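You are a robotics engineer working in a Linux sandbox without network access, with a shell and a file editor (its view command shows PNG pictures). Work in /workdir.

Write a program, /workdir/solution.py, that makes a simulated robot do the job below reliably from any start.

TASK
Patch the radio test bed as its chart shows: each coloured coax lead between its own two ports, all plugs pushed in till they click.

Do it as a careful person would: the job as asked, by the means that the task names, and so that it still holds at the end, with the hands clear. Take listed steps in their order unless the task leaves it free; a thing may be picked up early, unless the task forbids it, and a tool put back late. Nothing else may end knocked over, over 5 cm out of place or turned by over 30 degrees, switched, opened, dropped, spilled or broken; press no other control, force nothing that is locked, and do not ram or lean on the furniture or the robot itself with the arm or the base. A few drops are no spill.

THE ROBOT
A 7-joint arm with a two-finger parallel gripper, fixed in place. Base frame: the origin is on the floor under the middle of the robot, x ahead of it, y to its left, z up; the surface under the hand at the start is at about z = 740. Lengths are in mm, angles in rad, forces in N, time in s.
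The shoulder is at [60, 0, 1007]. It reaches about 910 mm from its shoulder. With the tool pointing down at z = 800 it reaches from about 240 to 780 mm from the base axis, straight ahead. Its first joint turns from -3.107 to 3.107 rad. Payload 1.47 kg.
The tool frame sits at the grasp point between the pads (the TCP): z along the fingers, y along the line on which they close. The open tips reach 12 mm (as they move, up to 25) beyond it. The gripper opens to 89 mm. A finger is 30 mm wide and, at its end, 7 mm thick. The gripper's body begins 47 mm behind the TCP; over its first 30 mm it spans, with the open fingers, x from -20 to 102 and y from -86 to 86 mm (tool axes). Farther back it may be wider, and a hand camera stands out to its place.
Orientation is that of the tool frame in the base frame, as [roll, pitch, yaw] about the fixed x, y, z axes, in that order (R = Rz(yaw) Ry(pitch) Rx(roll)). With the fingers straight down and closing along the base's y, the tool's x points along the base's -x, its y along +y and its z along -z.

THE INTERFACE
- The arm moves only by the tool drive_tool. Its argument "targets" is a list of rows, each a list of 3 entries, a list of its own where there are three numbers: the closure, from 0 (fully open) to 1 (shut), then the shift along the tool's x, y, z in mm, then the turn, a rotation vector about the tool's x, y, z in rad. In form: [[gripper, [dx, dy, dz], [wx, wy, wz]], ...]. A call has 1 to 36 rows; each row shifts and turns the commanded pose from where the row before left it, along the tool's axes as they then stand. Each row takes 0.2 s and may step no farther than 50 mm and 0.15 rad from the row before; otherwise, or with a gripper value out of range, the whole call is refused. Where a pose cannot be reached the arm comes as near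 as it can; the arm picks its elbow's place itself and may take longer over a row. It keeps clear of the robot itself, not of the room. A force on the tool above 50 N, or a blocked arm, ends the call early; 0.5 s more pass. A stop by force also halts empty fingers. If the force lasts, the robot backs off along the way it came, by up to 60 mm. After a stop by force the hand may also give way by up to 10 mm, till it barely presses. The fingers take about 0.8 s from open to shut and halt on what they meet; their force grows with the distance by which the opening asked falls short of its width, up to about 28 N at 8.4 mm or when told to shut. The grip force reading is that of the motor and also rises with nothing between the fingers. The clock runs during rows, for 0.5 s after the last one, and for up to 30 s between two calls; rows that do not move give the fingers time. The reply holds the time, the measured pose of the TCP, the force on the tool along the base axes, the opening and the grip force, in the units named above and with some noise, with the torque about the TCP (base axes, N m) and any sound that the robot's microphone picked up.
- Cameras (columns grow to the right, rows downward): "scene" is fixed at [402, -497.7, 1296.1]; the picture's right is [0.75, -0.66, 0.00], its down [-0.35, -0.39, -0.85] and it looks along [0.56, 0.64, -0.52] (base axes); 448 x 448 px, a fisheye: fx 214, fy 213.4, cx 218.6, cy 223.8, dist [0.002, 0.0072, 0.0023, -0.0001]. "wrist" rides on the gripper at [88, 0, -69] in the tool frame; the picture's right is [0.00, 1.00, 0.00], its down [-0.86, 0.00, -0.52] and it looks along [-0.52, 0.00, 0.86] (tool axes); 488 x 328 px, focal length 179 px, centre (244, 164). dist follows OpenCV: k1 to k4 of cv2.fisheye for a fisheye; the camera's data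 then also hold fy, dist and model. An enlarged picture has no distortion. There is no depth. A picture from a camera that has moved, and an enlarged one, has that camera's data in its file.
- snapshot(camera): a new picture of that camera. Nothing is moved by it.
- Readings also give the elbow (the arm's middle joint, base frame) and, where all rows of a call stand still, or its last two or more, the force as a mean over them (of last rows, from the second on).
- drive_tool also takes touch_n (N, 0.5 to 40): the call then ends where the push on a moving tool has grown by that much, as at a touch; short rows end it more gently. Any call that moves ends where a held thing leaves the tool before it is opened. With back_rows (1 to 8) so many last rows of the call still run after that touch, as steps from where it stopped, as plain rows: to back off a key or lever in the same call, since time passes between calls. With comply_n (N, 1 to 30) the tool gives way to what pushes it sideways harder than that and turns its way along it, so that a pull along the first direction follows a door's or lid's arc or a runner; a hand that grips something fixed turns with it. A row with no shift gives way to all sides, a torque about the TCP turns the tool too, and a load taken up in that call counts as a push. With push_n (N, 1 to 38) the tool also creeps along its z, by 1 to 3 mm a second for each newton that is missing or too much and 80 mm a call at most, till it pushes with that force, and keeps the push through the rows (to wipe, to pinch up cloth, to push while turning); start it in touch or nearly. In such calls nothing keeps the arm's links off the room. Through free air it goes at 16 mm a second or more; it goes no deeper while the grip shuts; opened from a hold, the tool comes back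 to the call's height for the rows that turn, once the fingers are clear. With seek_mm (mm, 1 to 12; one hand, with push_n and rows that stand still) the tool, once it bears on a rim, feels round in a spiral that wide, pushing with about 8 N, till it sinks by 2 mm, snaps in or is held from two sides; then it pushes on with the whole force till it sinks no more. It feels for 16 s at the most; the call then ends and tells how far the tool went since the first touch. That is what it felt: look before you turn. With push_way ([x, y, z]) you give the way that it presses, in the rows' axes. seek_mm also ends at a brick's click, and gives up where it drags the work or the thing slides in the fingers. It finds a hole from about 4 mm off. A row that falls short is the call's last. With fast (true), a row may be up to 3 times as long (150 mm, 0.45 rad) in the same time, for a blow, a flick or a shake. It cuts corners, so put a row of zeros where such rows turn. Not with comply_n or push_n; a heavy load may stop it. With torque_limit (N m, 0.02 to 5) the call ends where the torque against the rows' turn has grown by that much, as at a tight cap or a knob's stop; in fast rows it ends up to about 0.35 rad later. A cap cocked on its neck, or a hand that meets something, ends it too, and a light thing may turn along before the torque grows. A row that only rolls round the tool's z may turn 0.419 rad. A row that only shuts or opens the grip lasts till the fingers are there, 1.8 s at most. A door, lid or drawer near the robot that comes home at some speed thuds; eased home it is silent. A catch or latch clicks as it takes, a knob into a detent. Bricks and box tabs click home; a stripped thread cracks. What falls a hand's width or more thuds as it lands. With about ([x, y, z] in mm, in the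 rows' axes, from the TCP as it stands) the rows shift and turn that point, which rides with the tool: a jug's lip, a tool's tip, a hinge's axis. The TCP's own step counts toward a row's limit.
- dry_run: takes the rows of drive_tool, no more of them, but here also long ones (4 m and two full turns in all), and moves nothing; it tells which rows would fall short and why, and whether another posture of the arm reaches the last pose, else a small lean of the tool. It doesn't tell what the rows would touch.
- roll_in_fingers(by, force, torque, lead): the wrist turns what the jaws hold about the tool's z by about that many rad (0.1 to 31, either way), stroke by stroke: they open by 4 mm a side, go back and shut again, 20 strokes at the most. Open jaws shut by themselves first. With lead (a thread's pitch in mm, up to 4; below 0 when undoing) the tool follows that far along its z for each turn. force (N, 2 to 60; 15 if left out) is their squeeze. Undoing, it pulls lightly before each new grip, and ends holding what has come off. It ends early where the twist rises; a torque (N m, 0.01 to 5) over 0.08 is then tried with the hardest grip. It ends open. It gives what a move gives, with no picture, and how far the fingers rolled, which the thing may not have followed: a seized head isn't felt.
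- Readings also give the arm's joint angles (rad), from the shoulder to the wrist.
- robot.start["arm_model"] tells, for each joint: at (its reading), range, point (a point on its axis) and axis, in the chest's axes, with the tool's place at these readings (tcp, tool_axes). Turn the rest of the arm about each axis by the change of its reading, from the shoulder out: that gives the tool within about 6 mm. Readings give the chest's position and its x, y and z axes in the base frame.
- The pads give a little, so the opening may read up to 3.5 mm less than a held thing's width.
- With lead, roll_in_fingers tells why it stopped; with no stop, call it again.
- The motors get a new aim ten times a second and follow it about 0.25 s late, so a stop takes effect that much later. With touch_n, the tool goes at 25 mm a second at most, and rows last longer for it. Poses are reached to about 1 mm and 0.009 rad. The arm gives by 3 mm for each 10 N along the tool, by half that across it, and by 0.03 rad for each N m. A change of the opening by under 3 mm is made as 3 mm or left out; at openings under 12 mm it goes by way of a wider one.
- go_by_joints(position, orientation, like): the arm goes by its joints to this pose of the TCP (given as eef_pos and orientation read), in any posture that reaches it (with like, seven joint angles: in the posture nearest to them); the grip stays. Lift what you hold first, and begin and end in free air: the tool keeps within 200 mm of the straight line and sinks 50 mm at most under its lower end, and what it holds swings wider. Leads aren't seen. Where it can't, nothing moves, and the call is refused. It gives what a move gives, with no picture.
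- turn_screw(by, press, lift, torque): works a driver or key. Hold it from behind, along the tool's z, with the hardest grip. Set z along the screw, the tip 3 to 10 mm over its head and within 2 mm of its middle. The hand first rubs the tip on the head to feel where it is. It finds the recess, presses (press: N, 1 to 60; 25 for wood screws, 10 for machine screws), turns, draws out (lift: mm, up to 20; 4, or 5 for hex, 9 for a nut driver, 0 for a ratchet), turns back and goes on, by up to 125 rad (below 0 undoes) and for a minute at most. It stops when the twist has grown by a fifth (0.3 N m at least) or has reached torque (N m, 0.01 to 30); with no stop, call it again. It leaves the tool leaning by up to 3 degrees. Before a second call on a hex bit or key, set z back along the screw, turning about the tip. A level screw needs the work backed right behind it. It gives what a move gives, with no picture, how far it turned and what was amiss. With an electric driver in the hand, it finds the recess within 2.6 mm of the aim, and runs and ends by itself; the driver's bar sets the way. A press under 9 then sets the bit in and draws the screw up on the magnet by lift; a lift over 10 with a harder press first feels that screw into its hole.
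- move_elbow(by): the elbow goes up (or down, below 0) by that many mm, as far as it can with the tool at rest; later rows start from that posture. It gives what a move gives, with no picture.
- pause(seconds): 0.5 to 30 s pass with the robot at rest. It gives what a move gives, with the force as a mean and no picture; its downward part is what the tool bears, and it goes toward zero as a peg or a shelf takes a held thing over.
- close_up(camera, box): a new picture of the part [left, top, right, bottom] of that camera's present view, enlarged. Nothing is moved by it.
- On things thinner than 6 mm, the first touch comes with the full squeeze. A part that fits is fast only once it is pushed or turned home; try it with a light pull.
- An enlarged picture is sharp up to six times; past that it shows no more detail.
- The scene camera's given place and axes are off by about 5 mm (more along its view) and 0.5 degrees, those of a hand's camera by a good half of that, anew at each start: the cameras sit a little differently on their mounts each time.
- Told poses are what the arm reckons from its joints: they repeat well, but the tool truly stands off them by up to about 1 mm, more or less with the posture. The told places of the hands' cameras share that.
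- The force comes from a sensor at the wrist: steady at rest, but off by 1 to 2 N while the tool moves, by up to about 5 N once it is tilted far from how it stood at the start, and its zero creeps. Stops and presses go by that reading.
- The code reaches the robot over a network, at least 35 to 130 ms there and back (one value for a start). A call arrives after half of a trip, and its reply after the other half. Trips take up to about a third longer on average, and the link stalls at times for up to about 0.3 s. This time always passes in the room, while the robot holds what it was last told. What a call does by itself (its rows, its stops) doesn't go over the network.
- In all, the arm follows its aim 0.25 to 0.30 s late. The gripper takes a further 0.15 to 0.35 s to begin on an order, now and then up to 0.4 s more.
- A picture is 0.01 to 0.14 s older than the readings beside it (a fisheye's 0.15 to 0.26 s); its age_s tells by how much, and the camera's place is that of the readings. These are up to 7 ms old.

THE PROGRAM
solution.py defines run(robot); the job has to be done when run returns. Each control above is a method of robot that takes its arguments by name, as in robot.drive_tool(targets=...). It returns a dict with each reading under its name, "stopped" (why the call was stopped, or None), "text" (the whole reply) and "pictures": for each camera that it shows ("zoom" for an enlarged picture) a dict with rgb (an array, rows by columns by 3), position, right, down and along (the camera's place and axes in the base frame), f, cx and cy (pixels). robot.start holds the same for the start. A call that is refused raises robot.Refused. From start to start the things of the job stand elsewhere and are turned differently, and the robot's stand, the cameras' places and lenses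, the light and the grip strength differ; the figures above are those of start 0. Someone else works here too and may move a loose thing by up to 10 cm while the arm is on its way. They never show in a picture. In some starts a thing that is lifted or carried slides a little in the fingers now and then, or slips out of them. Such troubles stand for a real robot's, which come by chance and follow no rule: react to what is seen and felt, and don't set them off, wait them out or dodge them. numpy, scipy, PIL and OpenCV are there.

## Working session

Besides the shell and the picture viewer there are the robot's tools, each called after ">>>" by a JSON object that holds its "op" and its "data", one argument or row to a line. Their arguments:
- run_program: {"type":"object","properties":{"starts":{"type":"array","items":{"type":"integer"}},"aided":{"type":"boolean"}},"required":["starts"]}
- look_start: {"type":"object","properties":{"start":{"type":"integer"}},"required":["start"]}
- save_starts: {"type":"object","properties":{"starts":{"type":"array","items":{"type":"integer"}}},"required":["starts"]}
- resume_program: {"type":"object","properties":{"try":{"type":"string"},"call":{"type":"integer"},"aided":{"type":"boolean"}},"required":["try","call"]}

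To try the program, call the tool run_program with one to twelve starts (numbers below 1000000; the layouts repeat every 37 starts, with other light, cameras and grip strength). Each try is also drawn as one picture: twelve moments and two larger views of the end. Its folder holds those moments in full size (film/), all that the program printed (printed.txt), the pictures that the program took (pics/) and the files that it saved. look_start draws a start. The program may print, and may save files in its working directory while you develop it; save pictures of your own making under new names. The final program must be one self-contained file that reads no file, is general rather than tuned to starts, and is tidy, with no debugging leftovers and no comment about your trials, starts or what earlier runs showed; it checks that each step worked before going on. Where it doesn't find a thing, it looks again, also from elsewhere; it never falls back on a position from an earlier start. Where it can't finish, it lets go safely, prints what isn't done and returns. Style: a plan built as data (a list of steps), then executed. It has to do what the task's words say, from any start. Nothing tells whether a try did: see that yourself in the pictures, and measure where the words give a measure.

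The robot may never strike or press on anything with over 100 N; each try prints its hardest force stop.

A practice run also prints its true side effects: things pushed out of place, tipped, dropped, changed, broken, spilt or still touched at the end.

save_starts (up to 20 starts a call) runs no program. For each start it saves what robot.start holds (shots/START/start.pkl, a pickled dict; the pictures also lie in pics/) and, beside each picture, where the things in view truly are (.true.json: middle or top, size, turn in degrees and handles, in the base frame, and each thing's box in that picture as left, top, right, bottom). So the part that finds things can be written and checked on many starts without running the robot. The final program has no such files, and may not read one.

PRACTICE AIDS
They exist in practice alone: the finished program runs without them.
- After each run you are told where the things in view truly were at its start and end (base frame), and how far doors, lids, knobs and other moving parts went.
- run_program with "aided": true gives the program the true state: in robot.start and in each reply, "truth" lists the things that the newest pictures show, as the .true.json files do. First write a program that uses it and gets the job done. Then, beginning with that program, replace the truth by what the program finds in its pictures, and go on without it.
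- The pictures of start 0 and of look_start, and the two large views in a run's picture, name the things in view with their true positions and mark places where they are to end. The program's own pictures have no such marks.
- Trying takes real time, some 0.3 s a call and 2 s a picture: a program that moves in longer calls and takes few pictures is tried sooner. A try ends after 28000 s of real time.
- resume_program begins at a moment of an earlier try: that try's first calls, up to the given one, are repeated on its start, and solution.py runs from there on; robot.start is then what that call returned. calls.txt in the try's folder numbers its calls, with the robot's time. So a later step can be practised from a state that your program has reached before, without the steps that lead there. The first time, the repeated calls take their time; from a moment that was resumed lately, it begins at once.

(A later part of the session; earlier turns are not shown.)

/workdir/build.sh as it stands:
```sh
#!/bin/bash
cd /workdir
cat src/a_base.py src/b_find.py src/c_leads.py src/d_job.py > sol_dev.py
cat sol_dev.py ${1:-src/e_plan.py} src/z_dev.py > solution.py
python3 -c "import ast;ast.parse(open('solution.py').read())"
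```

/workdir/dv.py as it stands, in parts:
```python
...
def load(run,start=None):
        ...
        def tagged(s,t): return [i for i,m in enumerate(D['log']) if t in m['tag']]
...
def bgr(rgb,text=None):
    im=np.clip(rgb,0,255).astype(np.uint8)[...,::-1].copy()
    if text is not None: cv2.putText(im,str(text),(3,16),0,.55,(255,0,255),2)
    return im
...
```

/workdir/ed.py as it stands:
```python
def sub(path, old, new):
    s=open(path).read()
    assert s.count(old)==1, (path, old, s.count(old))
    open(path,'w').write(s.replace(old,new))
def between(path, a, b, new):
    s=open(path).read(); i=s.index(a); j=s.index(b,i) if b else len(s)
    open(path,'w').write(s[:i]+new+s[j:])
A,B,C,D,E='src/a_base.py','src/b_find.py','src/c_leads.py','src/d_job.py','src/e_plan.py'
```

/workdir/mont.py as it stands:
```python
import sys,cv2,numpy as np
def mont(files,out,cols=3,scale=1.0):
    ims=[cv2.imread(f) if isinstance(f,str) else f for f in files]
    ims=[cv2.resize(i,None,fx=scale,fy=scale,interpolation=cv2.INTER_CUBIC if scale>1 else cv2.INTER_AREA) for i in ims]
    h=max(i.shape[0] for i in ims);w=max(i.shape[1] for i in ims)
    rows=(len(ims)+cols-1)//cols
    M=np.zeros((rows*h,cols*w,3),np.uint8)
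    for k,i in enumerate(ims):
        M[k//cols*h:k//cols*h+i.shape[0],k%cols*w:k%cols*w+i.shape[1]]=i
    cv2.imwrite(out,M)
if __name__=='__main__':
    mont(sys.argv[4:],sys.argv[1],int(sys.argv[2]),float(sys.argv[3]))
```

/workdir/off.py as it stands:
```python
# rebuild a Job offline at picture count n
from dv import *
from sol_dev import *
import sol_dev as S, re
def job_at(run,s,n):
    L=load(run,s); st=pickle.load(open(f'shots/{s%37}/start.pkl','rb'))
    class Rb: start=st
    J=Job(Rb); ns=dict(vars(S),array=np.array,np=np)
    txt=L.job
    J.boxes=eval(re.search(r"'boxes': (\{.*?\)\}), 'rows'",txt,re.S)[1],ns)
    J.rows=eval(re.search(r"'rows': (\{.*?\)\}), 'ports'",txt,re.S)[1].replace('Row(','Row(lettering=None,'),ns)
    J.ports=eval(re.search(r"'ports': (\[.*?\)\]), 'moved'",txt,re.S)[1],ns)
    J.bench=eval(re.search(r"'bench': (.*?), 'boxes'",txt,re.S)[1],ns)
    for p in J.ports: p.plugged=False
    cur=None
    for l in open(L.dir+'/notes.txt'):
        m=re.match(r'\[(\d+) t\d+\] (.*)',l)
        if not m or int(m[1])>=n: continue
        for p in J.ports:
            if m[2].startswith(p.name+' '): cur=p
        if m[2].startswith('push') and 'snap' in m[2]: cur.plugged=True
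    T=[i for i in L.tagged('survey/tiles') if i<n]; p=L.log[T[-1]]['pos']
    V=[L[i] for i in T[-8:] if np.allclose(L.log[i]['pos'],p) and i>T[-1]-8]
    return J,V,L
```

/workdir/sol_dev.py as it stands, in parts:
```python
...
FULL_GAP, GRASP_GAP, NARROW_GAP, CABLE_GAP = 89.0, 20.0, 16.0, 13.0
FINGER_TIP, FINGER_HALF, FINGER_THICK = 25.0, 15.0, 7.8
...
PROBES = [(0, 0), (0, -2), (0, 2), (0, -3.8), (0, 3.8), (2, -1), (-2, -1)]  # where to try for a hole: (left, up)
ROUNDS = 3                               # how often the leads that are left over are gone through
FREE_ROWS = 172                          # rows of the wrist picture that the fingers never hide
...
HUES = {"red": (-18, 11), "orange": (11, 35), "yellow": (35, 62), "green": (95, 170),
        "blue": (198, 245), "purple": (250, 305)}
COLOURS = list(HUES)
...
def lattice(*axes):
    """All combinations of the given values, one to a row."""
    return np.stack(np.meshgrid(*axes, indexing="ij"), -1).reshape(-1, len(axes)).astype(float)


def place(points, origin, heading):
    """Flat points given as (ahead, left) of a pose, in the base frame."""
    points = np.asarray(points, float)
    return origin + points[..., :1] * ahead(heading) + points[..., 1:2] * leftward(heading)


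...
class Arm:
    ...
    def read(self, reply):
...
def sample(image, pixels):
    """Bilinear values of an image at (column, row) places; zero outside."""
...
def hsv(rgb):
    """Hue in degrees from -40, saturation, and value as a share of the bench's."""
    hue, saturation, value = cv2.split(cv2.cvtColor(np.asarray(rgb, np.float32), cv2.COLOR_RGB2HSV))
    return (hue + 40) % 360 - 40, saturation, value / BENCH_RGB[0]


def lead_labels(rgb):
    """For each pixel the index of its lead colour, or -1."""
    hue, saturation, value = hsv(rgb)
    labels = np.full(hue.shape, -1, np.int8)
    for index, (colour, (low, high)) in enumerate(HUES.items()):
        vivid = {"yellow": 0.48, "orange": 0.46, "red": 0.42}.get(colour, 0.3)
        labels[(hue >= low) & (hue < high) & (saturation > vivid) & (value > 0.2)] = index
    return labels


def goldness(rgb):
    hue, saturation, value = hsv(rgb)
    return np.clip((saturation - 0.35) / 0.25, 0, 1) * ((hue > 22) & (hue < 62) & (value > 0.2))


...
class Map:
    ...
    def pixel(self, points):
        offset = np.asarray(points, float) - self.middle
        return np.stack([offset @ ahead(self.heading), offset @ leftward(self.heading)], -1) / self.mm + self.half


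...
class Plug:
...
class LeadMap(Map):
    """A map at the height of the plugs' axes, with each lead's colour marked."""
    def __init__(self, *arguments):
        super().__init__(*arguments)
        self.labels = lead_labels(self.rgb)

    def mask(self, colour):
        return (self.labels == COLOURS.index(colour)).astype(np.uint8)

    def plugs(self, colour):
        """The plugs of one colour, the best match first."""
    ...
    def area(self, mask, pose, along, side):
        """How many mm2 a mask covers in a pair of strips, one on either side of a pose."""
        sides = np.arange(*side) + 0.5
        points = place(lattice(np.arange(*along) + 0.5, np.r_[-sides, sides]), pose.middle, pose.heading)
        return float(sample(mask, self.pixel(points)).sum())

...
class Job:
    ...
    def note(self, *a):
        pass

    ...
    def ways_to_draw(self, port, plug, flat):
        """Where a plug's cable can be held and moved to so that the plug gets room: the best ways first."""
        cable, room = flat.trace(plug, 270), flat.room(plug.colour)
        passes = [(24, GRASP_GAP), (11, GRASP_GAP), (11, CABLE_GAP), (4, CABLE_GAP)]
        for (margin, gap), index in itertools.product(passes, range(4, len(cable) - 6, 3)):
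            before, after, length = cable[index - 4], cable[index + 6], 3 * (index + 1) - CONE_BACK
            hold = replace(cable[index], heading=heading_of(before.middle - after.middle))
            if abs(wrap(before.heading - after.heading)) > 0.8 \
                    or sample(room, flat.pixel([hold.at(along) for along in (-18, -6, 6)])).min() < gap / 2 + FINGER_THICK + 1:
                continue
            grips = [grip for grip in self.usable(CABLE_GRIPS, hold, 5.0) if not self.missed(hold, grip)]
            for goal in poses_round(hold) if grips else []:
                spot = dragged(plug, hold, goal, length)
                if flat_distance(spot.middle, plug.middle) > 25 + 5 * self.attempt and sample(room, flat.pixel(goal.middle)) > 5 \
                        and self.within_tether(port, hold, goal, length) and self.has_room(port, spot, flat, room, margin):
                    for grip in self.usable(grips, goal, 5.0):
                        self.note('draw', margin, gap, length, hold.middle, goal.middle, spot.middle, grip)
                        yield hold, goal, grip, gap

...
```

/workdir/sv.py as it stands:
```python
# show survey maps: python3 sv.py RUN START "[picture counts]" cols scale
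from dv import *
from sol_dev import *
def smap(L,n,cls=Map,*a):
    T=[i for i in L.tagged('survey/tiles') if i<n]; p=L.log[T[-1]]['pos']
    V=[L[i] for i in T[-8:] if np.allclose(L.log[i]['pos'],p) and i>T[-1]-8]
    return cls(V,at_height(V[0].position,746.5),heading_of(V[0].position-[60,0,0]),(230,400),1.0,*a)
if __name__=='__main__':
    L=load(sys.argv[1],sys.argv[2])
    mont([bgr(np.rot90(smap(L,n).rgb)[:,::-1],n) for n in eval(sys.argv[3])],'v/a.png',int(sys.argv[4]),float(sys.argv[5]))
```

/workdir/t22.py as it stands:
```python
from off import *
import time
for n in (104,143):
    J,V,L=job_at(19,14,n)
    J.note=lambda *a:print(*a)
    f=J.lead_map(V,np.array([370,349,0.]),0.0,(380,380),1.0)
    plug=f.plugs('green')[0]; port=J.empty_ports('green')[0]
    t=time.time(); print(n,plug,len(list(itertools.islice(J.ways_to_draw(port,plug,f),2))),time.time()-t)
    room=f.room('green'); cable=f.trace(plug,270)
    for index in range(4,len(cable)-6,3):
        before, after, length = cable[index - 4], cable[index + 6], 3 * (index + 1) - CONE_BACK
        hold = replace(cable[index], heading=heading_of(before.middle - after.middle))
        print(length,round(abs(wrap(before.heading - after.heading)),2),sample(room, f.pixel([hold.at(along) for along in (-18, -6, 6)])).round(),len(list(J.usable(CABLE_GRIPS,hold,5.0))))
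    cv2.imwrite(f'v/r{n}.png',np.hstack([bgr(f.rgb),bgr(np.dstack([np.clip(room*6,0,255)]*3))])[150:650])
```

View /workdir/v/r104.png

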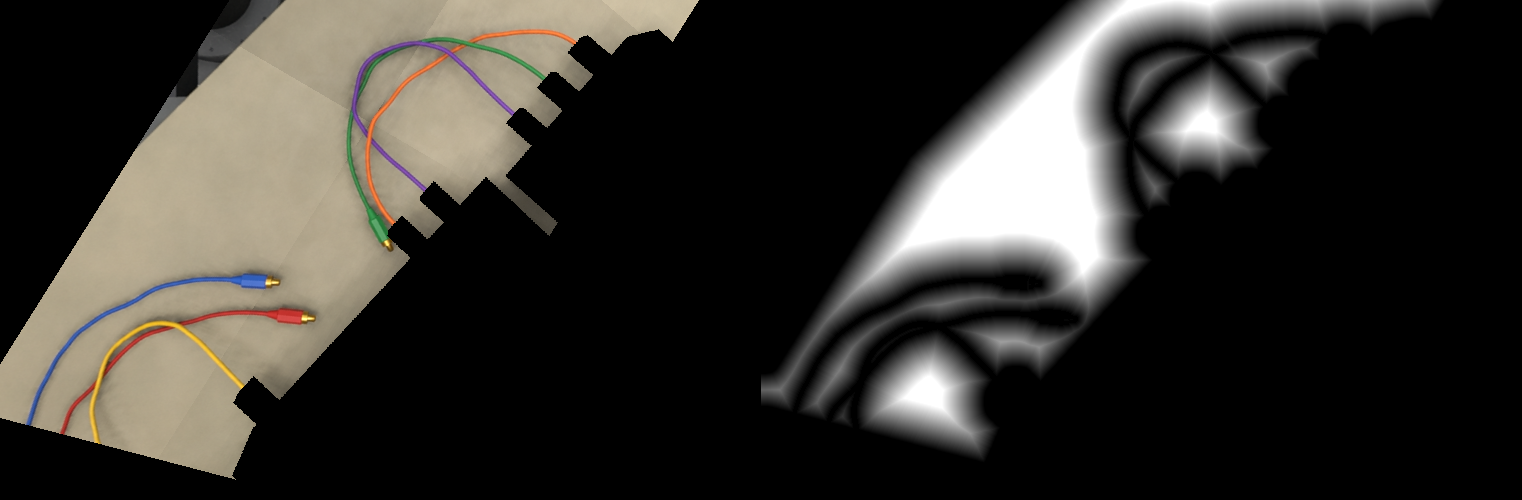

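```bash
cd /workdir && python3 - <<'E'
from ed import *
sub(D,'''        passes = [(24, GRASP_GAP), (11, GRASP_GAP), (11, CABLE_GAP), (4, CABLE_GAP)]
        for (margin, gap), index in itertools.product(passes, range(4, len(cable) - 6, 3)):
''','''        for (margin, clearance), index in itertools.product(DRAW_ROOM, range(4, len(cable) - 6, 3)):
''')
sub(D,".min() < gap / 2 + FINGER_THICK + 1:",".min() < clearance:")
sub(D,'''self.note('draw', margin, gap, length''','''self.note('draw', margin, clearance, length''')
sub(D,"yield hold, goal, grip, gap","yield hold, goal, grip, GRASP_GAP if clearance > GRASP_GAP / 2 + FINGER_THICK else CABLE_GAP")
sub(A,"ROUNDS = 3 ","DRAW_ROOM = [(24, 19), (11, 19), (11, 15), (4, 15), (4, 13), (4, 11)]  # round a drawn plug, and round its held cable\nROUNDS = 3 ")
E
./build.sh; python3 t22.py | grep -v "^[0-9.]* 0"; python3 - <<'E'
import sys; sys.argv=['x']
from dv import *
for s,r in ((1,range(125,146)),(20,range(136,200))):
    L=load(19,s); last=None
    for i in r:
        k=(L.log[i]['tag'].split('/')[-3:],L.log[i]['position'].round().tolist())
        if k!=last: print(s,i,k)
        last=k
E
```

```text
draw 11 15 75.0 [340.13180769 280.4819413  746.8       ] [463.45888394 170.8670141  746.8       ] [428.6033267  237.27552357 746.8       ] Grip(tilt=0.0, back=0.0, lift=0.6)
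draw 11 15 75.0 [340.13180769 280.4819413  746.8       ] [463.45888394 170.8670141  746.8       ] [428.6033267  237.27552357 746.8       ] Grip(tilt=0.15, back=0.0, lift=0.6)
104 Plug(colour='green', middle=array([369.97404458, 348.97889445, 746.8       ]), heading=1.08, roll=0.0) 2 0.04342031478881836
draw 11 15 75.0 [340.20178253 280.61265686 746.8       ] [463.52885877 170.99772967 746.8       ] [428.67337855 237.40627956 746.8       ] Grip(tilt=0.0, back=0.0, lift=0.6)
draw 11 15 75.0 [340.20178253 280.61265686 746.8       ] [463.52885877 170.99772967 746.8       ] [428.67337855 237.40627956 746.8       ] Grip(tilt=0.15, back=0.0, lift=0.6)
143 Plug(colour='green', middle=array([370.04436235, 349.10945859, 746.8       ]), heading=1.08, roll=0.0) 2 0.04007887840270996
1 125 (['find_plugs', 'survey', 'tiles'], [278.0, 503.0, 1332.0])
1 128 (['take_plug', 'close_look', 'frame'], [350.0, 345.0, 957.0])
1 129 (['insert', 'check_row', 'frame'], [430.0, 602.0, 921.0])
1 130 (['insert', 'check_hold', 'frame'], [430.0, 602.0, 921.0])
1 131 (['find_plugs', 'survey', 'tiles'], [276.0, 503.0, 1332.0])
1 137 (['take_plug', 'close_look', 'frame'], [90.0, 556.0, 957.0])
1 138 (['find_plugs', 'survey', 'tiles'], [278.0, 504.0, 1331.0])
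1 144 (['take_plug', 'close_look', 'frame'], [91.0, 556.0, 957.0])
1 145 (['insert', 'check_row', 'frame'], [307.0, 718.0, 920.0])
20 136 (['find_plugs', 'survey', 'tiles'], [446.0, 239.0, 1332.0])
20 137 (['take_plug', 'close_look', 'frame'], [416.0, 180.0, 956.0])
20 138 (['insert', 'check_row', 'frame'], [557.0, 453.0, 922.0])
20 139 (['insert', 'check_hold', 'frame'], [557.0, 453.0, 922.0])
20 140 (['find_plugs', 'survey', 'tiles'], [357.0, 396.0, 1331.0])
20 143 (['find_plugs', 'survey', 'tiles'], [358.0, 396.0, 1331.0])
20 146 (['find_plugs', 'survey', 'tiles'], [190.0, 464.0, 1331.0])
20 152 (['find_plugs', 'survey', 'tiles'], [445.0, 239.0, 1330.0])
20 158 (['find_plugs', 'survey', 'tiles'], [258.0, 616.0, 1331.0])
20 162 (['find_plugs', 'survey', 'tiles'], [590.0, 328.0, 1331.0])
20 168 (['take_plug', 'close_look', 'frame'], [299.0, 475.0, 957.0])
20 169 (['find_plugs', 'survey', 'tiles'], [358.0, 396.0, 1330.0])
20 174 (['find_plugs', 'survey', 'tiles'], [359.0, 396.0, 1330.0])
20 175 (['find_plugs', 'survey', 'tiles'], [190.0, 463.0, 1331.0])
20 181 (['find_plugs', 'survey', 'tiles'], [447.0, 240.0, 1331.0])
20 187 (['find_plugs', 'survey', 'tiles'], [258.0, 616.0, 1330.0])
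20 191 (['find_plugs', 'survey', 'tiles'], [589.0, 326.0, 1331.0])
20 197 (['take_plug', 'close_look', 'frame'], [299.0, 474.0, 955.0])
20 198 (['find_plugs', 'survey', 'tiles'], [356.0, 397.0, 1331.0])
```

```bash
cd /workdir && python3 - <<'E'
from sv import *
L=load(19,1); M=load(19,20)
ims=[bgr(L[137].rgb,'1:137'),bgr(L[144].rgb,'1:144'),bgr(M[168].rgb,'20:168'),bgr(M[197].rgb,'20:197')]
ims+=[bgr(np.rot90(smap(M,n).rgb)[:,::-1][20:348,150:638],n) for n in (146,168)]
mont(ims,'v/a.png',3,1.0)
E
```

```text
(no output)
```

View /workdir/v/a.png

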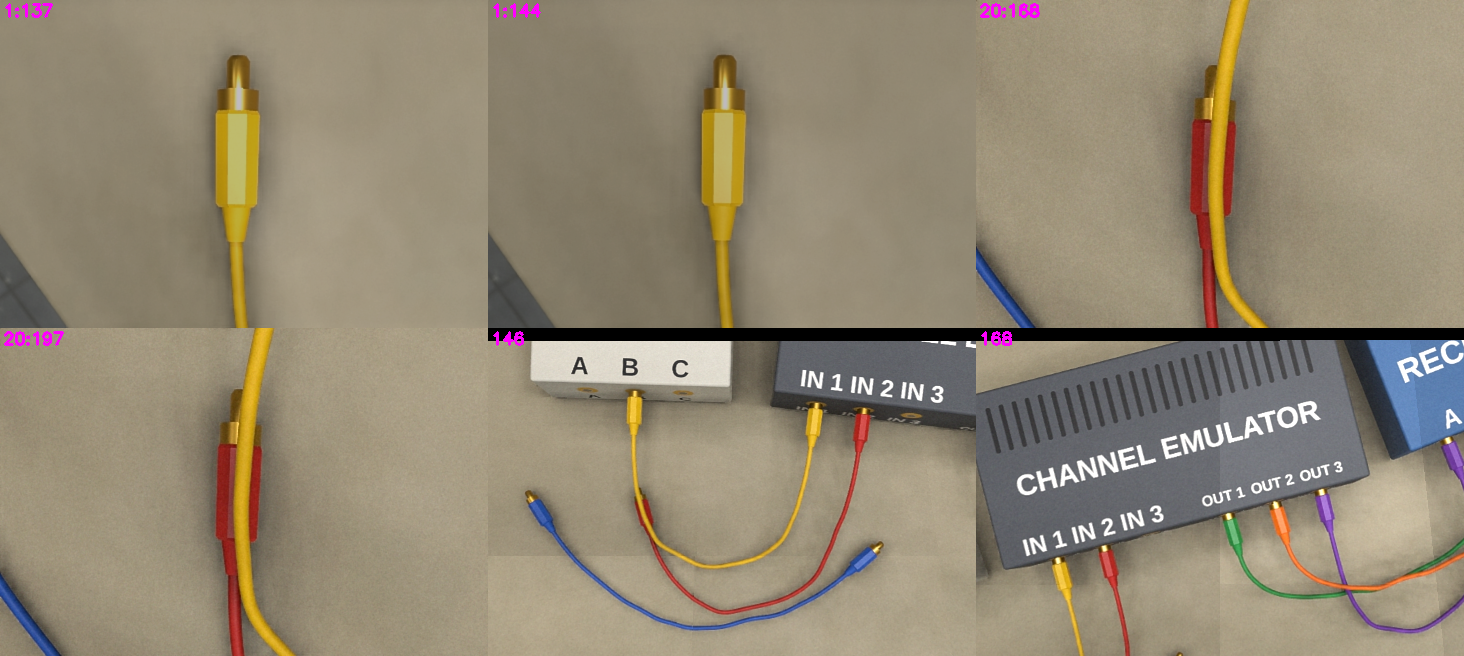

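```bash
cd /workdir && cat > t23.py <<'E'
from dv import *
from sol_dev import *
import re,glob
from multiprocessing import Pool
def f(d):
    run,s=int(d[5:8]),int(d.split('start')[1]); L=load(run,s); N=open(d+'/notes.txt').read(); out=[]
    for i in L.tagged('close_look'):
        m=re.search(r'\[%d t\d+\] \S+ \S+ (red|yellow|blue|green|orange|purple) (\[.*?\]) (\S+)'%(i+1),N)
        if not m: continue
        p=Plug(m[1],np.array(eval(m[2])),float(m[3]))
        fl=LeadMap([L[i]],p.middle,p.heading,(70,70),0.5)
        h,sa,v=hsv(fl.rgb); pts=fl.pixel(place(lattice(np.arange(-11,8),np.arange(-4,4.1,.5)),p.middle,p.heading))
        out.append((run,s,i,m[1],round(fl.area(fl.mask(m[1]),p,(-12,8),(0,5))),np.percentile(sample(sa,pts),15).round(2),np.percentile(sample(h,pts),[10,90]).round(),len(fl.plugs(m[1]))))
    return out
R=sum(Pool(8).map(f,sorted(glob.glob('runs/01[6-9]_*'))),[])
print(len(R))
for r in sorted(R,key=lambda r:r[4])[:22]: print(r)
for c in COLOURS: print(c,np.percentile([r[5] for r in R if r[3]==c],[0,5,25,50]).round(2),np.min([r[6][0] for r in R if r[3]==c]),np.percentile([r[6][1] for r in R if r[3]==c],[90,100]))
E
python3 t23.py; nproc
```

```text
432
(18, 20, 233, 'red', 76, np.float32(0.8), array([ 4., 46.]), 0)
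(19, 20, 197, 'red', 76, np.float32(0.79), array([ 4., 46.]), 0)
(17, 12, 128, 'blue', 114, np.float32(0.5), array([  2., 225.]), 1)
(19, 1, 144, 'yellow', 151, np.float32(0.47), array([46., 51.]), 1)
(17, 13, 84, 'orange', 160, np.float32(0.64), array([17., 24.]), 1)
(18, 13, 84, 'orange', 160, np.float32(0.65), array([17., 24.]), 1)
(19, 2, 141, 'yellow', 160, np.float32(0.47), array([46., 55.]), 1)
(18, 23, 127, 'purple', 163, np.float32(0.53), array([136., 272.]), 1)
(19, 23, 127, 'purple', 163, np.float32(0.53), array([136., 271.]), 1)
(17, 15, 130, 'yellow', 179, np.float32(0.48), array([46., 48.]), 1)
(16, 5, 174, 'red', 183, np.float32(0.56), array([1., 4.]), 1)
(16, 5, 187, 'red', 185, np.float32(0.55), array([0., 4.]), 1)
(19, 1, 128, 'yellow', 189, np.float32(0.49), array([46., 49.]), 1)
(19, 1, 171, 'orange', 199, np.float32(0.48), array([22., 25.]), 1)
(16, 21, 60, 'purple', 200, np.float32(0.39), array([270., 273.]), 1)
(16, 21, 87, 'purple', 200, np.float32(0.39), array([270., 273.]), 1)
(16, 21, 114, 'purple', 200, np.float32(0.46), array([272., 273.]), 1)
(16, 21, 135, 'purple', 200, np.float32(0.41), array([269., 272.]), 1)
(16, 21, 142, 'purple', 200, np.float32(0.44), array([271., 273.]), 1)
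(16, 21, 167, 'red', 200, np.float32(0.54), array([2., 3.]), 1)
(16, 21, 190, 'red', 200, np.float32(0.57), array([2., 4.]), 1)
(16, 21, 199, 'red', 200, np.float32(0.56), array([2., 4.]), 1)
red [0.51 0.53 0.56 0.56] 0.0 [ 4. 46.]
orange [0.48 0.53 0.62 0.64] 17.0 [24. 25.]
yellow [0.47 0.49 0.6  0.62] 42.0 [47. 55.]
green [0.33 0.36 0.41 0.41] 127.0 [134. 135.]
blue [0.43 0.48 0.51 0.53] 2.0 [225. 225.]
purple [0.36 0.39 0.43 0.44] 136.0 [274. 275.]
2
```

```bash
cd /workdir && grep -n "lead_labels" src/*.py && python3 - <<'E'
from ed import *
between(A,"def lead_labels(rgb):","def goldness",'''def lead_labels(rgb, span):
    """For each pixel the index of its lead colour, or -1. A highlight narrower than the span counts with its lead."""
    hue, saturation, value = hsv(rgb)
    labels = np.full(hue.shape, -1, np.int8)
    for index, (colour, (low, high)) in enumerate(HUES.items()):
        vivid = {"yellow": 0.48, "orange": 0.46, "red": 0.42}.get(colour, 0.3)
        strength = saturation / vivid * ((hue >= low) & (hue < high) & (value > 0.2))
        enclosed = cv2.morphologyEx((strength > 1).astype(np.uint8), cv2.MORPH_CLOSE, np.ones((span, span)))
        labels[(strength > 0.7) & (enclosed > 0)] = index
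    return labels


''')
sub(C,"lead_labels(self.rgb)","lead_labels(self.rgb, int(7 / self.mm) | 1)")
E
./build.sh; python3 t23.py | head -12
```

```text
src/a_base.py:296:def lead_labels(rgb):
src/c_leads.py:31:        self.labels = lead_labels(self.rgb)
432
(18, 20, 233, 'red', 76, np.float32(0.8), array([ 4., 46.]), 0)
(19, 20, 197, 'red', 76, np.float32(0.79), array([ 4., 46.]), 0)
(17, 12, 128, 'blue', 114, np.float32(0.5), array([  2., 225.]), 1)
(17, 13, 84, 'orange', 160, np.float32(0.64), array([17., 24.]), 1)
(18, 13, 84, 'orange', 160, np.float32(0.65), array([17., 24.]), 1)
(18, 23, 127, 'purple', 163, np.float32(0.53), array([136., 272.]), 1)
(19, 23, 127, 'purple', 163, np.float32(0.53), array([136., 271.]), 1)
(16, 5, 174, 'red', 183, np.float32(0.56), array([1., 4.]), 1)
(16, 5, 187, 'red', 185, np.float32(0.55), array([0., 4.]), 1)
(16, 21, 60, 'purple', 200, np.float32(0.39), array([270., 273.]), 1)
(16, 21, 87, 'purple', 200, np.float32(0.39), array([270., 273.]), 1)
```

>>> {"op": "run_program", "data": {
  "starts": [43,44,79,119,157,195,270,308,346,385,428,444]
}}

```text
start 43: the program ran to its end; ended at 667 s after 475 calls; force stops 0; side effects: none; picture: runs/020_start43/film.png
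truly, at the start (base frame, mm): red coax lead middle [288.0, 464.0, 744.0]; red coax plug middle [239.0, 631.0, 746.0], turned -15.0 degrees; red coax plug middle [441.0, 373.0, 746.0], turned -96.0 degrees; yellow coax lead middle [203.0, 362.0, 743.0]; yellow coax plug middle [108.0, 512.0, 746.0], turned 4.0 degrees; yellow coax plug middle [373.0, 311.0, 746.0], turned -78.0 degrees; blue coax lead middle [231.0, 552.0, 743.0]; blue coax plug middle [160.0, 712.0, 746.0], turned -4.0 degrees; blue coax plug middle [392.0, 484.0, 746.0], turned -85.0 degrees; green coax lead middle [579.0, 191.0, 743.0]; green coax plug middle [506.0, 352.0, 746.0], turned -4.0 degrees; orange coax lead middle [482.0, 100.0, 743.0]; orange coax plug middle [414.0, 263.0, 746.0], turned -6.0 degrees; orange coax plug middle [641.0, 22.0, 746.0], turned -88.0 degrees; purple coax lead middle [617.0, 149.0, 745.0]; purple coax plug middle [556.0, 318.0, 746.0], turned -6.0 degrees
truly, at the end (base frame, mm): red coax lead middle [298.0, 517.0, 762.0]; red coax plug middle [262.0, 670.0, 779.0], turned -37.0 degrees; red coax plug middle [439.0, 485.0, 779.0], turned -48.0 degrees; yellow coax lead middle [285.0, 512.0, 761.0]; yellow coax plug middle [297.0, 643.0, 780.0], turned -39.0 degrees; yellow coax plug middle [409.0, 518.0, 780.0], turned -47.0 degrees; blue coax lead middle [329.0, 485.0, 763.0]; blue coax plug middle [331.0, 614.0, 780.0], turned -41.0 degrees; blue coax plug middle [469.0, 452.0, 780.0], turned -49.0 degrees; green coax lead middle [552.0, 245.0, 764.0]; green coax plug middle [521.0, 395.0, 779.0], turned -45.0 degrees; green coax plug middle [696.0, 200.0, 780.0], turned -48.0 degrees; orange coax lead middle [581.0, 212.0, 771.0]; orange coax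 plug middle [551.0, 362.0, 780.0], turned -46.0 degrees; orange coax plug middle [726.0, 167.0, 780.0], turned -48.0 degrees; purple coax lead middle [549.0, 215.0, 760.0]
All leads are plugged in as the chart shows.

start 44: the program ran to its end; ended at 1347 s after 1412 calls; force stops 0; side effects: none; picture: runs/020_start44/film.png
truly, at the start (base frame, mm): red coax lead middle [155.0, 473.0, 743.0]; red coax plug middle [81.0, 634.0, 746.0], turned -4.0 degrees; red coax plug middle [316.0, 400.0, 746.0], turned -86.0 degrees; yellow coax lead middle [109.0, 339.0, 743.0]; yellow coax plug middle [4.0, 482.0, 746.0], turned 8.0 degrees; yellow coax plug middle [282.0, 300.0, 746.0], turned -74.0 degrees; blue coax lead middle [81.0, 437.0, 743.0]; blue coax plug middle [11.0, 599.0, 746.0], turned -5.0 degrees; blue coax plug middle [241.0, 360.0, 746.0], turned -87.0 degrees; green coax lead middle [473.0, 155.0, 743.0]; green coax plug middle [400.0, 316.0, 746.0], turned -4.0 degrees; green coax plug middle [634.0, 81.0, 746.0], turned -86.0 degrees; orange coax lead middle [394.0, 82.0, 743.0]; orange coax plug middle [326.0, 245.0, 746.0], turned -6.0 degrees; orange coax plug middle [554.0, 4.0, 746.0], turned -88.0 degrees; purple coax lead middle [438.0, 119.0, 743.0]
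truly, at the end (base frame, mm): red coax lead middle [181.0, 484.0, 764.0]; red coax plug middle [150.0, 627.0, 779.0], turned -45.0 degrees; red coax plug middle [331.0, 451.0, 780.0], turned -51.0 degrees; yellow coax lead middle [170.0, 473.0, 763.0]; yellow coax plug middle [180.0, 595.0, 780.0], turned -47.0 degrees; yellow coax plug middle [301.0, 485.0, 780.0], turned -50.0 degrees; blue coax lead middle [218.0, 428.0, 761.0]; blue coax plug middle [212.0, 562.0, 780.0], turned -47.0 degrees; blue coax plug middle [359.0, 416.0, 779.0], turned -51.0 degrees; green coax lead middle [448.0, 214.0, 767.0]; green coax plug middle [408.0, 359.0, 780.0], turned -49.0 degrees; green coax plug middle [597.0, 171.0, 779.0], turned -47.0 degrees; orange coax lead middle [480.0, 181.0, 770.0]; orange coax plug middle [436.0, 324.0, 780.0], turned -50.0 degrees; orange coax plug middle [630.0, 140.0, 779.0], turned -45.0 degrees; purple coax lead middle [522.0, 114.0, 757.0]
Not done: the purple plug into OUT 3.

start 79: the program ran to its end; ended at 883 s after 668 calls; force stops 0; side effects: none; picture: runs/020_start79/film.png
truly, at the start (base frame, mm): red coax lead middle [177.0, 293.0, 743.0]; red coax plug middle [298.0, 170.0, 746.0], turned -101.0 degrees; yellow coax lead middle [164.0, 304.0, 745.0]; yellow coax plug middle [336.0, 246.0, 746.0], turned -86.0 degrees; blue coax lead middle [212.0, 454.0, 743.0]; blue coax plug middle [352.0, 358.0, 746.0], turned -94.0 degrees; green coax lead middle [455.0, 114.0, 743.0]; green coax plug middle [390.0, 278.0, 746.0], turned -7.0 degrees; green coax plug middle [613.0, 32.0, 746.0], turned -89.0 degrees; orange coax lead middle [454.0, -17.0, 743.0]; orange coax plug middle [376.0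, 142.0, 746.0], turned -2.0 degrees; orange coax plug middle [618.0, -86.0, 746.0], turned -84.0 degrees; purple coax lead middle [632.0, 64.0, 743.0]; purple coax plug middle [508.0, 190.0, 746.0], turned 16.0 degrees; purple coax plug middle [809.0, 49.0, 746.0], turned -66.0 degrees; channel emulator middle [516.0, 379.0, 774.0], turned -47.0 degrees
truly, at the end (base frame, mm): red coax lead middle [246.0, 426.0, 771.0]; red coax plug middle [219.0, 576.0, 780.0], turned -52.0 degrees; red coax plug middle [389.0, 374.0, 780.0], turned -48.0 degrees; yellow coax lead middle [230.0, 413.0, 759.0]; yellow coax plug middle [247.0, 541.0, 780.0], turned -53.0 degrees; yellow coax plug middle [358.0, 406.0, 779.0], turned -47.0 degrees; blue coax lead middle [289.0, 360.0, 761.0]; blue coax plug middle [274.0, 505.0, 779.0], turned -52.0 degrees; blue coax plug middle [420.0, 341.0, 779.0], turned -48.0 degrees; green coax lead middle [504.0, 148.0, 768.0]; green coax plug middle [471.0, 285.0, 780.0], turned -46.0 degrees; green coax plug middle [657.0, 129.0, 780.0], turned -50.0 degrees; orange coax lead middle [534.0, 115.0, 770.0]; orange coax plug middle [502.0, 253.0, 780.0], turned -47.0 degrees; orange coax plug middle [687.0, 95.0, 780.0], turned -49.0 degrees; purple coax lead middle [511.0, 118.0, 759.0]
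All leads are plugged in as the chart shows.

start 119: the program ran to its end; ended at 763 s after 537 calls; force stops 0; side effects: none; picture: runs/020_start119/film.png
truly, at the start (base frame, mm): red coax lead middle [404.0, 127.0, 745.0]; red coax plug middle [454.0, -39.0, 746.0], turned -131.0 degrees; yellow coax lead middle [400.0, 223.0, 743.0]; yellow coax plug middle [453.0, 54.0, 746.0], turned -136.0 degrees; blue coax lead middle [313.0, 149.0, 743.0]; blue coax plug middle [376.0, -17.0, 746.0], turned -131.0 degrees; green coax lead middle [448.0, -367.0, 743.0]; green coax plug middle [499.0, -197.0, 746.0], turned -45.0 degrees; green coax plug middle [520.0, -529.0, 746.0], turned -127.0 degrees; orange coax lead middle [266.0, -234.0, 743.0]; orange coax plug middle [377.0, -94.0, 746.0], turned -65.0 degrees; orange coax plug middle [272.0, -411.0, 746.0], turned -148.0 degrees; purple coax lead middle [246.0, -288.0, 744.0]; purple coax plug middle [274.0, -125.0, 746.0], turned -48.0 degrees; purple coax plug middle [355.0, -428.0, 746.0], turned -117.0 degrees; receiver middle [577.0, -384.0, 774.0], turned -89.0 degrees
truly, at the end (base frame, mm): red coax lead middle [449.0, 117.0, 765.0]; red coax plug middle [519.0, 248.0, 780.0], turned -94.0 degrees; red coax plug middle [531.0, -15.0, 779.0], turned -91.0 degrees; yellow coax lead middle [427.0, 116.0, 762.0]; yellow coax plug middle [514.0, 204.0, 779.0], turned -95.0 degrees; yellow coax plug middle [530.0, 29.0, 780.0], turned -88.0 degrees; blue coax lead middle [435.0, 47.0, 765.0]; blue coax plug middle [511.0, 159.0, 780.0], turned -95.0 degrees; blue coax plug middle [533.0, -61.0, 779.0], turned -88.0 degrees; green coax lead middle [430.0, -257.0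, 763.0]; green coax plug middle [536.0, -137.0, 779.0], turned -86.0 degrees; green coax plug middle [481.0, -385.0, 780.0], turned -90.0 degrees; orange coax lead middle [429.0, -301.0, 772.0]; orange coax plug middle [537.0, -181.0, 780.0], turned -88.0 degrees; orange coax plug middle [481.0, -431.0, 780.0], turned -90.0 degrees; purple coax lead middle [412.0, -272.0, 760.0]
All leads are plugged in as the chart shows.

start 157: the program ran to its end; ended at 644 s after 451 calls; force stops 0; side effects: none; picture: runs/020_start157/film.png
truly, at the start (base frame, mm): red coax lead middle [262.0, 357.0, 743.0]; red coax plug middle [164.0, 504.0, 746.0], turned 5.0 degrees; red coax plug middle [433.0, 310.0, 746.0], turned -77.0 degrees; yellow coax lead middle [183.0, 432.0, 747.0]; yellow coax plug middle [68.0, 563.0, 746.0], turned 13.0 degrees; yellow coax plug middle [361.0, 407.0, 746.0], turned -69.0 degrees; blue coax lead middle [204.0, 328.0, 743.0]; blue coax plug middle [108.0, 477.0, 746.0], turned 4.0 degrees; blue coax plug middle [374.0, 279.0, 746.0], turned -78.0 degrees; green coax lead middle [565.0, 81.0, 743.0]; green coax plug middle [498.0, 245.0, 746.0], turned -6.0 degrees; orange coax lead middle [411.0, 12.0, 743.0]; orange coax plug middle [349.0, 178.0, 746.0], turned -8.0 degrees; orange coax plug middle [566.0, -73.0, 746.0], turned -90.0 degrees; purple coax lead middle [494.0, 34.0, 743.0]; purple coax plug middle [423.0, 196.0, 746.0], turned -5.0 degrees
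truly, at the end (base frame, mm): red coax lead middle [274.0, 406.0, 766.0]; red coax plug middle [235.0, 549.0, 779.0], turned -30.0 degrees; red coax plug middle [421.0, 403.0, 780.0], turned -45.0 degrees; yellow coax lead middle [267.0, 406.0, 761.0]; yellow coax plug middle [274.0, 526.0, 780.0], turned -31.0 degrees; yellow coax plug middle [390.0, 434.0, 780.0], turned -44.0 degrees; blue coax lead middle [320.0, 363.0, 766.0]; blue coax plug middle [312.0, 503.0, 780.0], turned -30.0 degrees; blue coax plug middle [452.0, 370.0, 780.0], turned -45.0 degrees; green coax lead middle [514.0, 170.0, 761.0]; green coax plug middle [506.0, 318.0, 780.0], turned -44.0 degrees; green coax plug middle [653.0, 132.0, 779.0], turned -55.0 degrees; orange coax lead middle [541.0, 135.0, 767.0]; orange coax plug middle [538.0, 285.0, 780.0], turned -45.0 degrees; orange coax plug middle [679.0, 94.0, 780.0], turned -55.0 degrees; purple coax lead middle [520.0, 148.0, 761.0]
All leads are plugged in as the chart shows.

start 195: the program ran to its end; ended at 642 s after 459 calls; force stops 0; side effects: none; picture: runs/020_start195/film.png
truly, at the start (base frame, mm): red coax lead middle [225.0, 402.0, 743.0]; red coax plug middle [152.0, 564.0, 746.0], turned -4.0 degrees; red coax plug middle [387.0, 329.0, 746.0], turned -86.0 degrees; yellow coax lead middle [153.0, 441.0, 745.0]; yellow coax plug middle [41.0, 574.0, 746.0], turned 8.0 degrees; yellow coax plug middle [330.0, 421.0, 746.0], turned -70.0 degrees; blue coax lead middle [191.0, 367.0, 743.0]; blue coax plug middle [117.0, 529.0, 746.0], turned -3.0 degrees; blue coax plug middle [352.0, 294.0, 746.0], turned -86.0 degrees; green coax lead middle [544.0, 84.0, 743.0]; green coax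 plug middle [470.0, 245.0, 746.0], turned -4.0 degrees; green coax plug middle [705.0, 11.0, 746.0], turned -86.0 degrees; orange coax lead middle [443.0, -33.0, 743.0]; orange coax plug middle [343.0, 114.0, 746.0], turned 6.0 degrees; orange coax plug middle [614.0, -78.0, 746.0], turned -76.0 degrees; purple coax lead middle [508.0, 49.0, 743.0]
truly, at the end (base frame, mm): red coax lead middle [260.0, 399.0, 766.0]; red coax plug middle [220.0, 548.0, 780.0], turned -32.0 degrees; red coax plug middle [404.0, 380.0, 779.0], turned -41.0 degrees; yellow coax lead middle [253.0, 391.0, 759.0]; yellow coax plug middle [257.0, 525.0, 779.0], turned -34.0 degrees; yellow coax plug middle [370.0, 409.0, 780.0], turned -39.0 degrees; blue coax lead middle [307.0, 355.0, 767.0]; blue coax plug middle [295.0, 500.0, 780.0], turned -33.0 degrees; blue coax plug middle [439.0, 351.0, 780.0], turned -40.0 degrees; green coax lead middle [512.0, 155.0, 761.0]; green coax plug middle [497.0, 304.0, 779.0], turned -39.0 degrees; green coax plug middle [654.0, 119.0, 779.0], turned -56.0 degrees; orange coax lead middle [541.0, 122.0, 768.0]; orange coax plug middle [532.0, 275.0, 780.0], turned -39.0 degrees; orange coax plug middle [680.0, 83.0, 780.0], turned -55.0 degrees; purple coax lead middle [521.0, 136.0, 761.0]
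All leads are plugged in as the chart shows.

start 270: the program ran to its end; ended at 730 s after 496 calls; force stops 0; side effects: none; picture: runs/020_start270/film.png
truly, at the start (base frame, mm): red coax lead middle [388.0, 156.0, 746.0]; red coax plug middle [422.0, 325.0, 746.0], turned -40.0 degrees; red coax plug middle [471.0, -3.0, 746.0], turned -122.0 degrees; yellow coax lead middle [272.0, 217.0, 743.0]; yellow coax plug middle [331.0, 384.0, 746.0], turned -48.0 degrees; yellow coax plug middle [337.0, 52.0, 746.0], turned -130.0 degrees; blue coax lead middle [344.0, 225.0, 743.0]; blue coax plug middle [406.0, 391.0, 746.0], turned -49.0 degrees; blue coax plug middle [406.0, 59.0, 746.0], turned -131.0 degrees; green coax lead middle [433.0, -292.0, 743.0]; green coax plug middle [455.0, -116.0, 746.0], turned -36.0 degrees; green coax plug middle [532.0, -440.0, 746.0], turned -118.0 degrees; orange coax lead middle [222.0, -173.0, 741.0]; orange coax plug middle [295.0, -11.0, 746.0], turned -53.0 degrees; orange coax plug middle [273.0, -342.0, 746.0], turned -135.0 degrees; purple coax lead middle [314.0, -242.0, 743.0]
truly, at the end (base frame, mm): red coax lead middle [430.0, 213.0, 760.0]; red coax plug middle [509.0, 343.0, 779.0], turned -74.0 degrees; red coax plug middle [511.0, 87.0, 779.0], turned -88.0 degrees; yellow coax lead middle [418.0, 208.0, 762.0]; yellow coax plug middle [520.0, 300.0, 779.0], turned -76.0 degrees; yellow coax plug middle [508.0, 132.0, 780.0], turned -86.0 degrees; blue coax lead middle [434.0, 143.0, 763.0]; blue coax plug middle [533.0, 257.0, 780.0], turned -75.0 degrees; blue coax plug middle [515.0, 42.0, 780.0], turned -86.0 degrees; green coax lead middle [437.0, -166.0, 764.0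]; green coax plug middle [520.0, -33.0, 779.0], turned -85.0 degrees; green coax plug middle [509.0, -295.0, 779.0], turned -89.0 degrees; orange coax lead middle [440.0, -212.0, 771.0]; orange coax plug middle [523.0, -78.0, 780.0], turned -85.0 degrees; orange coax plug middle [512.0, -341.0, 780.0], turned -86.0 degrees; purple coax lead middle [417.0, -187.0, 760.0]
All leads are plugged in as the chart shows.

start 308: the program ran to its end; ended at 721 s after 505 calls; force stops 0; side effects: none; picture: runs/020_start308/film.png
truly, at the start (base frame, mm): red coax lead middle [211.0, 469.0, 745.0]; red coax plug middle [115.0, 626.0, 746.0], turned 10.0 degrees; red coax plug middle [375.0, 388.0, 746.0], turned -92.0 degrees; yellow coax lead middle [109.0, 355.0, 742.0]; yellow coax plug middle [51.0, 522.0, 746.0], turned -9.0 degrees; yellow coax plug middle [263.0, 267.0, 746.0], turned -91.0 degrees; blue coax lead middle [166.0, 500.0, 743.0]; blue coax plug middle [51.0, 631.0, 746.0], turned 9.0 degrees; blue coax plug middle [344.0, 472.0, 746.0], turned -75.0 degrees; green coax lead middle [610.0, 163.0, 743.0]; green coax plug middle [495.0, 298.0, 746.0], turned 12.0 degrees; green coax plug middle [785.0, 137.0, 746.0], turned -70.0 degrees; orange coax lead middle [408.0, 116.0, 743.0]; orange coax plug middle [349.0, 283.0, 746.0], turned -9.0 degrees; orange coax plug middle [563.0, 29.0, 746.0], turned -91.0 degrees; purple coax lead middle [473.0, 155.0, 743.0]
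truly, at the end (base frame, mm): red coax lead middle [235.0, 509.0, 759.0]; red coax plug middle [215.0, 658.0, 779.0], turned -33.0 degrees; red coax plug middle [372.0, 487.0, 779.0], turned -49.0 degrees; yellow coax lead middle [229.0, 506.0, 761.0]; yellow coax plug middle [253.0, 634.0, 780.0], turned -33.0 degrees; yellow coax plug middle [343.0, 521.0, 780.0], turned -48.0 degrees; blue coax lead middle [279.0, 466.0, 762.0]; blue coax plug middle [291.0, 610.0, 780.0], turned -33.0 degrees; blue coax plug middle [403.0, 454.0, 780.0], turned -48.0 degrees; green coax lead middle [478.0, 253.0, 763.0]; green coax plug middle [452.0, 397.0, 780.0], turned -47.0 degrees; green coax plug middle [623.0, 216.0, 779.0], turned -50.0 degrees; orange coax lead middle [507.0, 218.0, 770.0]; orange coax plug middle [482.0, 364.0, 780.0], turned -47.0 degrees; orange coax plug middle [654.0, 183.0, 780.0], turned -49.0 degrees; purple coax lead middle [480.0, 222.0, 760.0]
All leads are plugged in as the chart shows.

start 346: the program ran to its end; ended at 705 s after 495 calls; force stops 0; side effects: none; picture: runs/020_start346/film.png
truly, at the start (base frame, mm): red coax lead middle [233.0, 411.0, 743.0]; red coax plug middle [396.0, 341.0, 746.0], turned -84.0 degrees; yellow coax lead middle [139.0, 456.0, 744.0]; yellow coax plug middle [299.0, 381.0, 747.0], turned -87.0 degrees; blue coax lead middle [178.0, 347.0, 743.0]; blue coax plug middle [339.0, 273.0, 746.0], turned -86.0 degrees; green coax lead middle [458.0, 29.0, 745.0]; green coax plug middle [348.0, 151.0, 746.0], turned 7.0 degrees; green coax plug middle [623.0, 51.0, 747.0], turned -48.0 degrees; orange coax lead middle [557.0, 23.0, 743.0]; orange coax plug middle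 [519.0, 195.0, 746.0], turned -16.0 degrees; orange coax plug middle [701.0, -80.0, 746.0], turned -96.0 degrees; purple coax lead middle [487.0, 33.0, 744.0]; purple coax plug middle [418.0, 195.0, 746.0], turned -3.0 degrees; purple coax plug middle [645.0, -22.0, 747.0], turned -74.0 degrees; channel emulator middle [520.0, 388.0, 774.0], turned -45.0 degrees
truly, at the end (base frame, mm): red coax lead middle [247.0, 422.0, 766.0]; red coax plug middle [206.0, 568.0, 780.0], turned -50.0 degrees; red coax plug middle [394.0, 378.0, 780.0], turned -44.0 degrees; yellow coax lead middle [230.0, 406.0, 762.0]; yellow coax plug middle [235.0, 533.0, 780.0], turned -50.0 degrees; yellow coax plug middle [362.0, 409.0, 780.0], turned -44.0 degrees; blue coax lead middle [282.0, 361.0, 766.0]; blue coax plug middle [264.0, 498.0, 780.0], turned -49.0 degrees; blue coax plug middle [426.0, 346.0, 780.0], turned -45.0 degrees; green coax lead middle [498.0, 150.0, 761.0]; green coax plug middle [479.0, 293.0, 779.0], turned -43.0 degrees; green coax plug middle [643.0, 124.0, 780.0], turned -52.0 degrees; orange coax lead middle [531.0, 115.0, 770.0]; orange coax plug middle [511.0, 262.0, 780.0], turned -44.0 degrees; orange coax plug middle [672.0, 88.0, 781.0], turned -48.0 degrees; purple coax lead middle [505.0, 125.0, 761.0]
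All leads are plugged in as the chart shows.

start 385: the program ran to its end; ended at 712 s after 492 calls; force stops 0; side effects: none; picture: runs/020_start385/film.png
truly, at the start (base frame, mm): red coax lead middle [255.0, 361.0, 743.0]; red coax plug middle [182.0, 522.0, 746.0], turned -4.0 degrees; red coax plug middle [416.0, 287.0, 746.0], turned -86.0 degrees; yellow coax lead middle [114.0, 294.0, 743.0]; yellow coax plug middle [60.0, 462.0, 746.0], turned -11.0 degrees; blue coax lead middle [166.0, 367.0, 743.0]; blue coax plug middle [105.0, 533.0, 746.0], turned -8.0 degrees; blue coax plug middle [321.0, 281.0, 746.0], turned -90.0 degrees; green coax lead middle [544.0, 84.0, 743.0]; green coax plug middle [470.0, 245.0, 746.0], turned -4.0 degrees; green coax plug middle [705.0, 11.0, 746.0], turned -86.0 degrees; orange coax lead middle [437.0, -27.0, 743.0]; orange coax plug middle [359.0, 133.0, 746.0], turned -3.0 degrees; orange coax plug middle [600.0, -96.0, 746.0], turned -84.0 degrees; purple coax lead middle [502.0, 7.0, 743.0]; purple coax plug middle [430.0, 168.0, 746.0], turned -4.0 degrees
truly, at the end (base frame, mm): red coax lead middle [256.0, 405.0, 762.0]; red coax plug middle [245.0, 559.0, 780.0], turned -41.0 degrees; red coax plug middle [388.0, 364.0, 780.0], turned -47.0 degrees; yellow coax lead middle [245.0, 397.0, 761.0]; yellow coax plug middle [278.0, 529.0, 780.0], turned -41.0 degrees; yellow coax plug middle [357.0, 396.0, 779.0], turned -45.0 degrees; blue coax lead middle [296.0, 354.0, 763.0]; blue coax plug middle [312.0, 499.0, 780.0], turned -42.0 degrees; blue coax plug middle [420.0, 331.0, 779.0], turned -46.0 degrees; green coax lead middle [506.0, 134.0, 762.0]; green coax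 plug middle [472.0, 276.0, 779.0], turned -43.0 degrees; green coax plug middle [657.0, 105.0, 779.0], turned -52.0 degrees; orange coax lead middle [536.0, 101.0, 769.0]; orange coax plug middle [504.0, 245.0, 780.0], turned -45.0 degrees; orange coax plug middle [686.0, 70.0, 780.0], turned -50.0 degrees; purple coax lead middle [511.0, 105.0, 760.0]
All leads are plugged in as the chart shows.

start 428: the program ran to its end; ended at 763 s after 527 calls; force stops 0; side effects: none; picture: runs/020_start428/film.png
truly, at the start (base frame, mm): red coax lead middle [279.0, 564.0, 743.0]; red coax plug middle [258.0, 740.0, 746.0], turned -22.0 degrees; red coax plug middle [411.0, 445.0, 746.0], turned -104.0 degrees; yellow coax lead middle [229.0, 309.0, 743.0]; yellow coax plug middle [390.0, 219.0, 747.0], turned -98.0 degrees; blue coax lead middle [261.0, 438.0, 743.0]; blue coax plug middle [422.0, 364.0, 746.0], turned -86.0 degrees; green coax lead middle [468.0, 149.0, 745.0]; green coax plug middle [348.0, 281.0, 747.0], turned 12.0 degrees; orange coax lead middle [544.0, 84.0, 743.0]; orange coax plug middle [470.0, 245.0, 746.0], turned -4.0 degrees; orange coax plug middle [705.0, 11.0, 746.0], turned -86.0 degrees; purple coax lead middle [725.0, 155.0, 743.0]; purple coax plug middle [619.0, 297.0, 746.0], turned 8.0 degrees; channel emulator middle [617.0, 468.0, 774.0], turned -44.0 degrees; transmitter middle [389.0, 641.0, 774.0], turned -45.0 degrees
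truly, at the end (base frame, mm): red coax lead middle [336.0, 469.0, 764.0]; red coax plug middle [289.0, 603.0, 779.0], turned -43.0 degrees; red coax plug middle [491.0, 455.0, 780.0], turned -44.0 degrees; yellow coax lead middle [326.0, 455.0, 764.0]; yellow coax plug middle [321.0, 573.0, 780.0], turned -45.0 degrees; yellow coax plug middle [458.0, 485.0, 780.0], turned -42.0 degrees; blue coax lead middle [379.0, 415.0, 761.0]; blue coax plug middle [353.0, 541.0, 780.0], turned -45.0 degrees; blue coax plug middle [524.0, 424.0, 780.0], turned -44.0 degrees; green coax lead middle [595.0, 221.0, 767.0]; green coax plug middle [578.0, 372.0, 780.0], turned -43.0 degrees; green coax plug middle [739.0, 176.0, 780.0], turned -55.0 degrees; orange coax lead middle [624.0, 187.0, 769.0]; orange coax plug middle [611.0, 342.0, 780.0], turned -44.0 degrees; orange coax plug middle [765.0, 139.0, 780.0], turned -55.0 degrees; purple coax lead middle [600.0, 198.0, 760.0]
All leads are plugged in as the chart shows.

start 444: the program ran to its end; ended at 745 s after 512 calls; force stops 0; side effects: none; picture: runs/020_start444/film.png
truly, at the start (base frame, mm): red coax lead middle [138.0, 576.0, 743.0]; red coax plug middle [94.0, 748.0, 746.0], turned -14.0 degrees; red coax plug middle [284.0, 475.0, 746.0], turned -96.0 degrees; yellow coax lead middle [86.0, 293.0, 740.0]; yellow coax plug middle [12.0, 454.0, 746.0], turned -4.0 degrees; yellow coax plug middle [247.0, 219.0, 746.0], turned -86.0 degrees; blue coax lead middle [108.0, 396.0, 743.0]; blue coax plug middle [38.0, 558.0, 746.0], turned -5.0 degrees; blue coax plug middle [268.0, 319.0, 746.0], turned -87.0 degrees; green coax lead middle [424.0, 204.0, 745.0]; green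 coax plug middle [339.0, 356.0, 746.0], turned -2.0 degrees; green coax plug middle [592.0, 155.0, 746.0], turned -78.0 degrees; orange coax lead middle [402.0, 84.0, 743.0]; orange coax plug middle [329.0, 245.0, 746.0], turned -4.0 degrees; orange coax plug middle [564.0, 11.0, 746.0], turned -86.0 degrees; purple coax lead middle [499.0, 140.0, 743.0]
truly, at the end (base frame, mm): red coax lead middle [198.0, 491.0, 764.0]; red coax plug middle [154.0, 639.0, 780.0], turned -38.0 degrees; red coax plug middle [344.0, 462.0, 780.0], turned -42.0 degrees; yellow coax lead middle [185.0, 478.0, 763.0]; yellow coax plug middle [188.0, 610.0, 780.0], turned -39.0 degrees; yellow coax plug middle [310.0, 490.0, 780.0], turned -41.0 degrees; blue coax lead middle [241.0, 440.0, 763.0]; blue coax plug middle [223.0, 582.0, 779.0], turned -39.0 degrees; blue coax plug middle [378.0, 432.0, 780.0], turned -41.0 degrees; green coax lead middle [448.0, 236.0, 764.0]; green coax plug middle [435.0, 382.0, 780.0], turned -40.0 degrees; green coax plug middle [590.0, 207.0, 779.0], turned -53.0 degrees; orange coax lead middle [479.0, 204.0, 768.0]; orange coax plug middle [470.0, 354.0, 780.0], turned -41.0 degrees; orange coax plug middle [618.0, 171.0, 780.0], turned -52.0 degrees; purple coax lead middle [457.0, 216.0, 761.0]
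All leads are plugged in as the chart shows.
```

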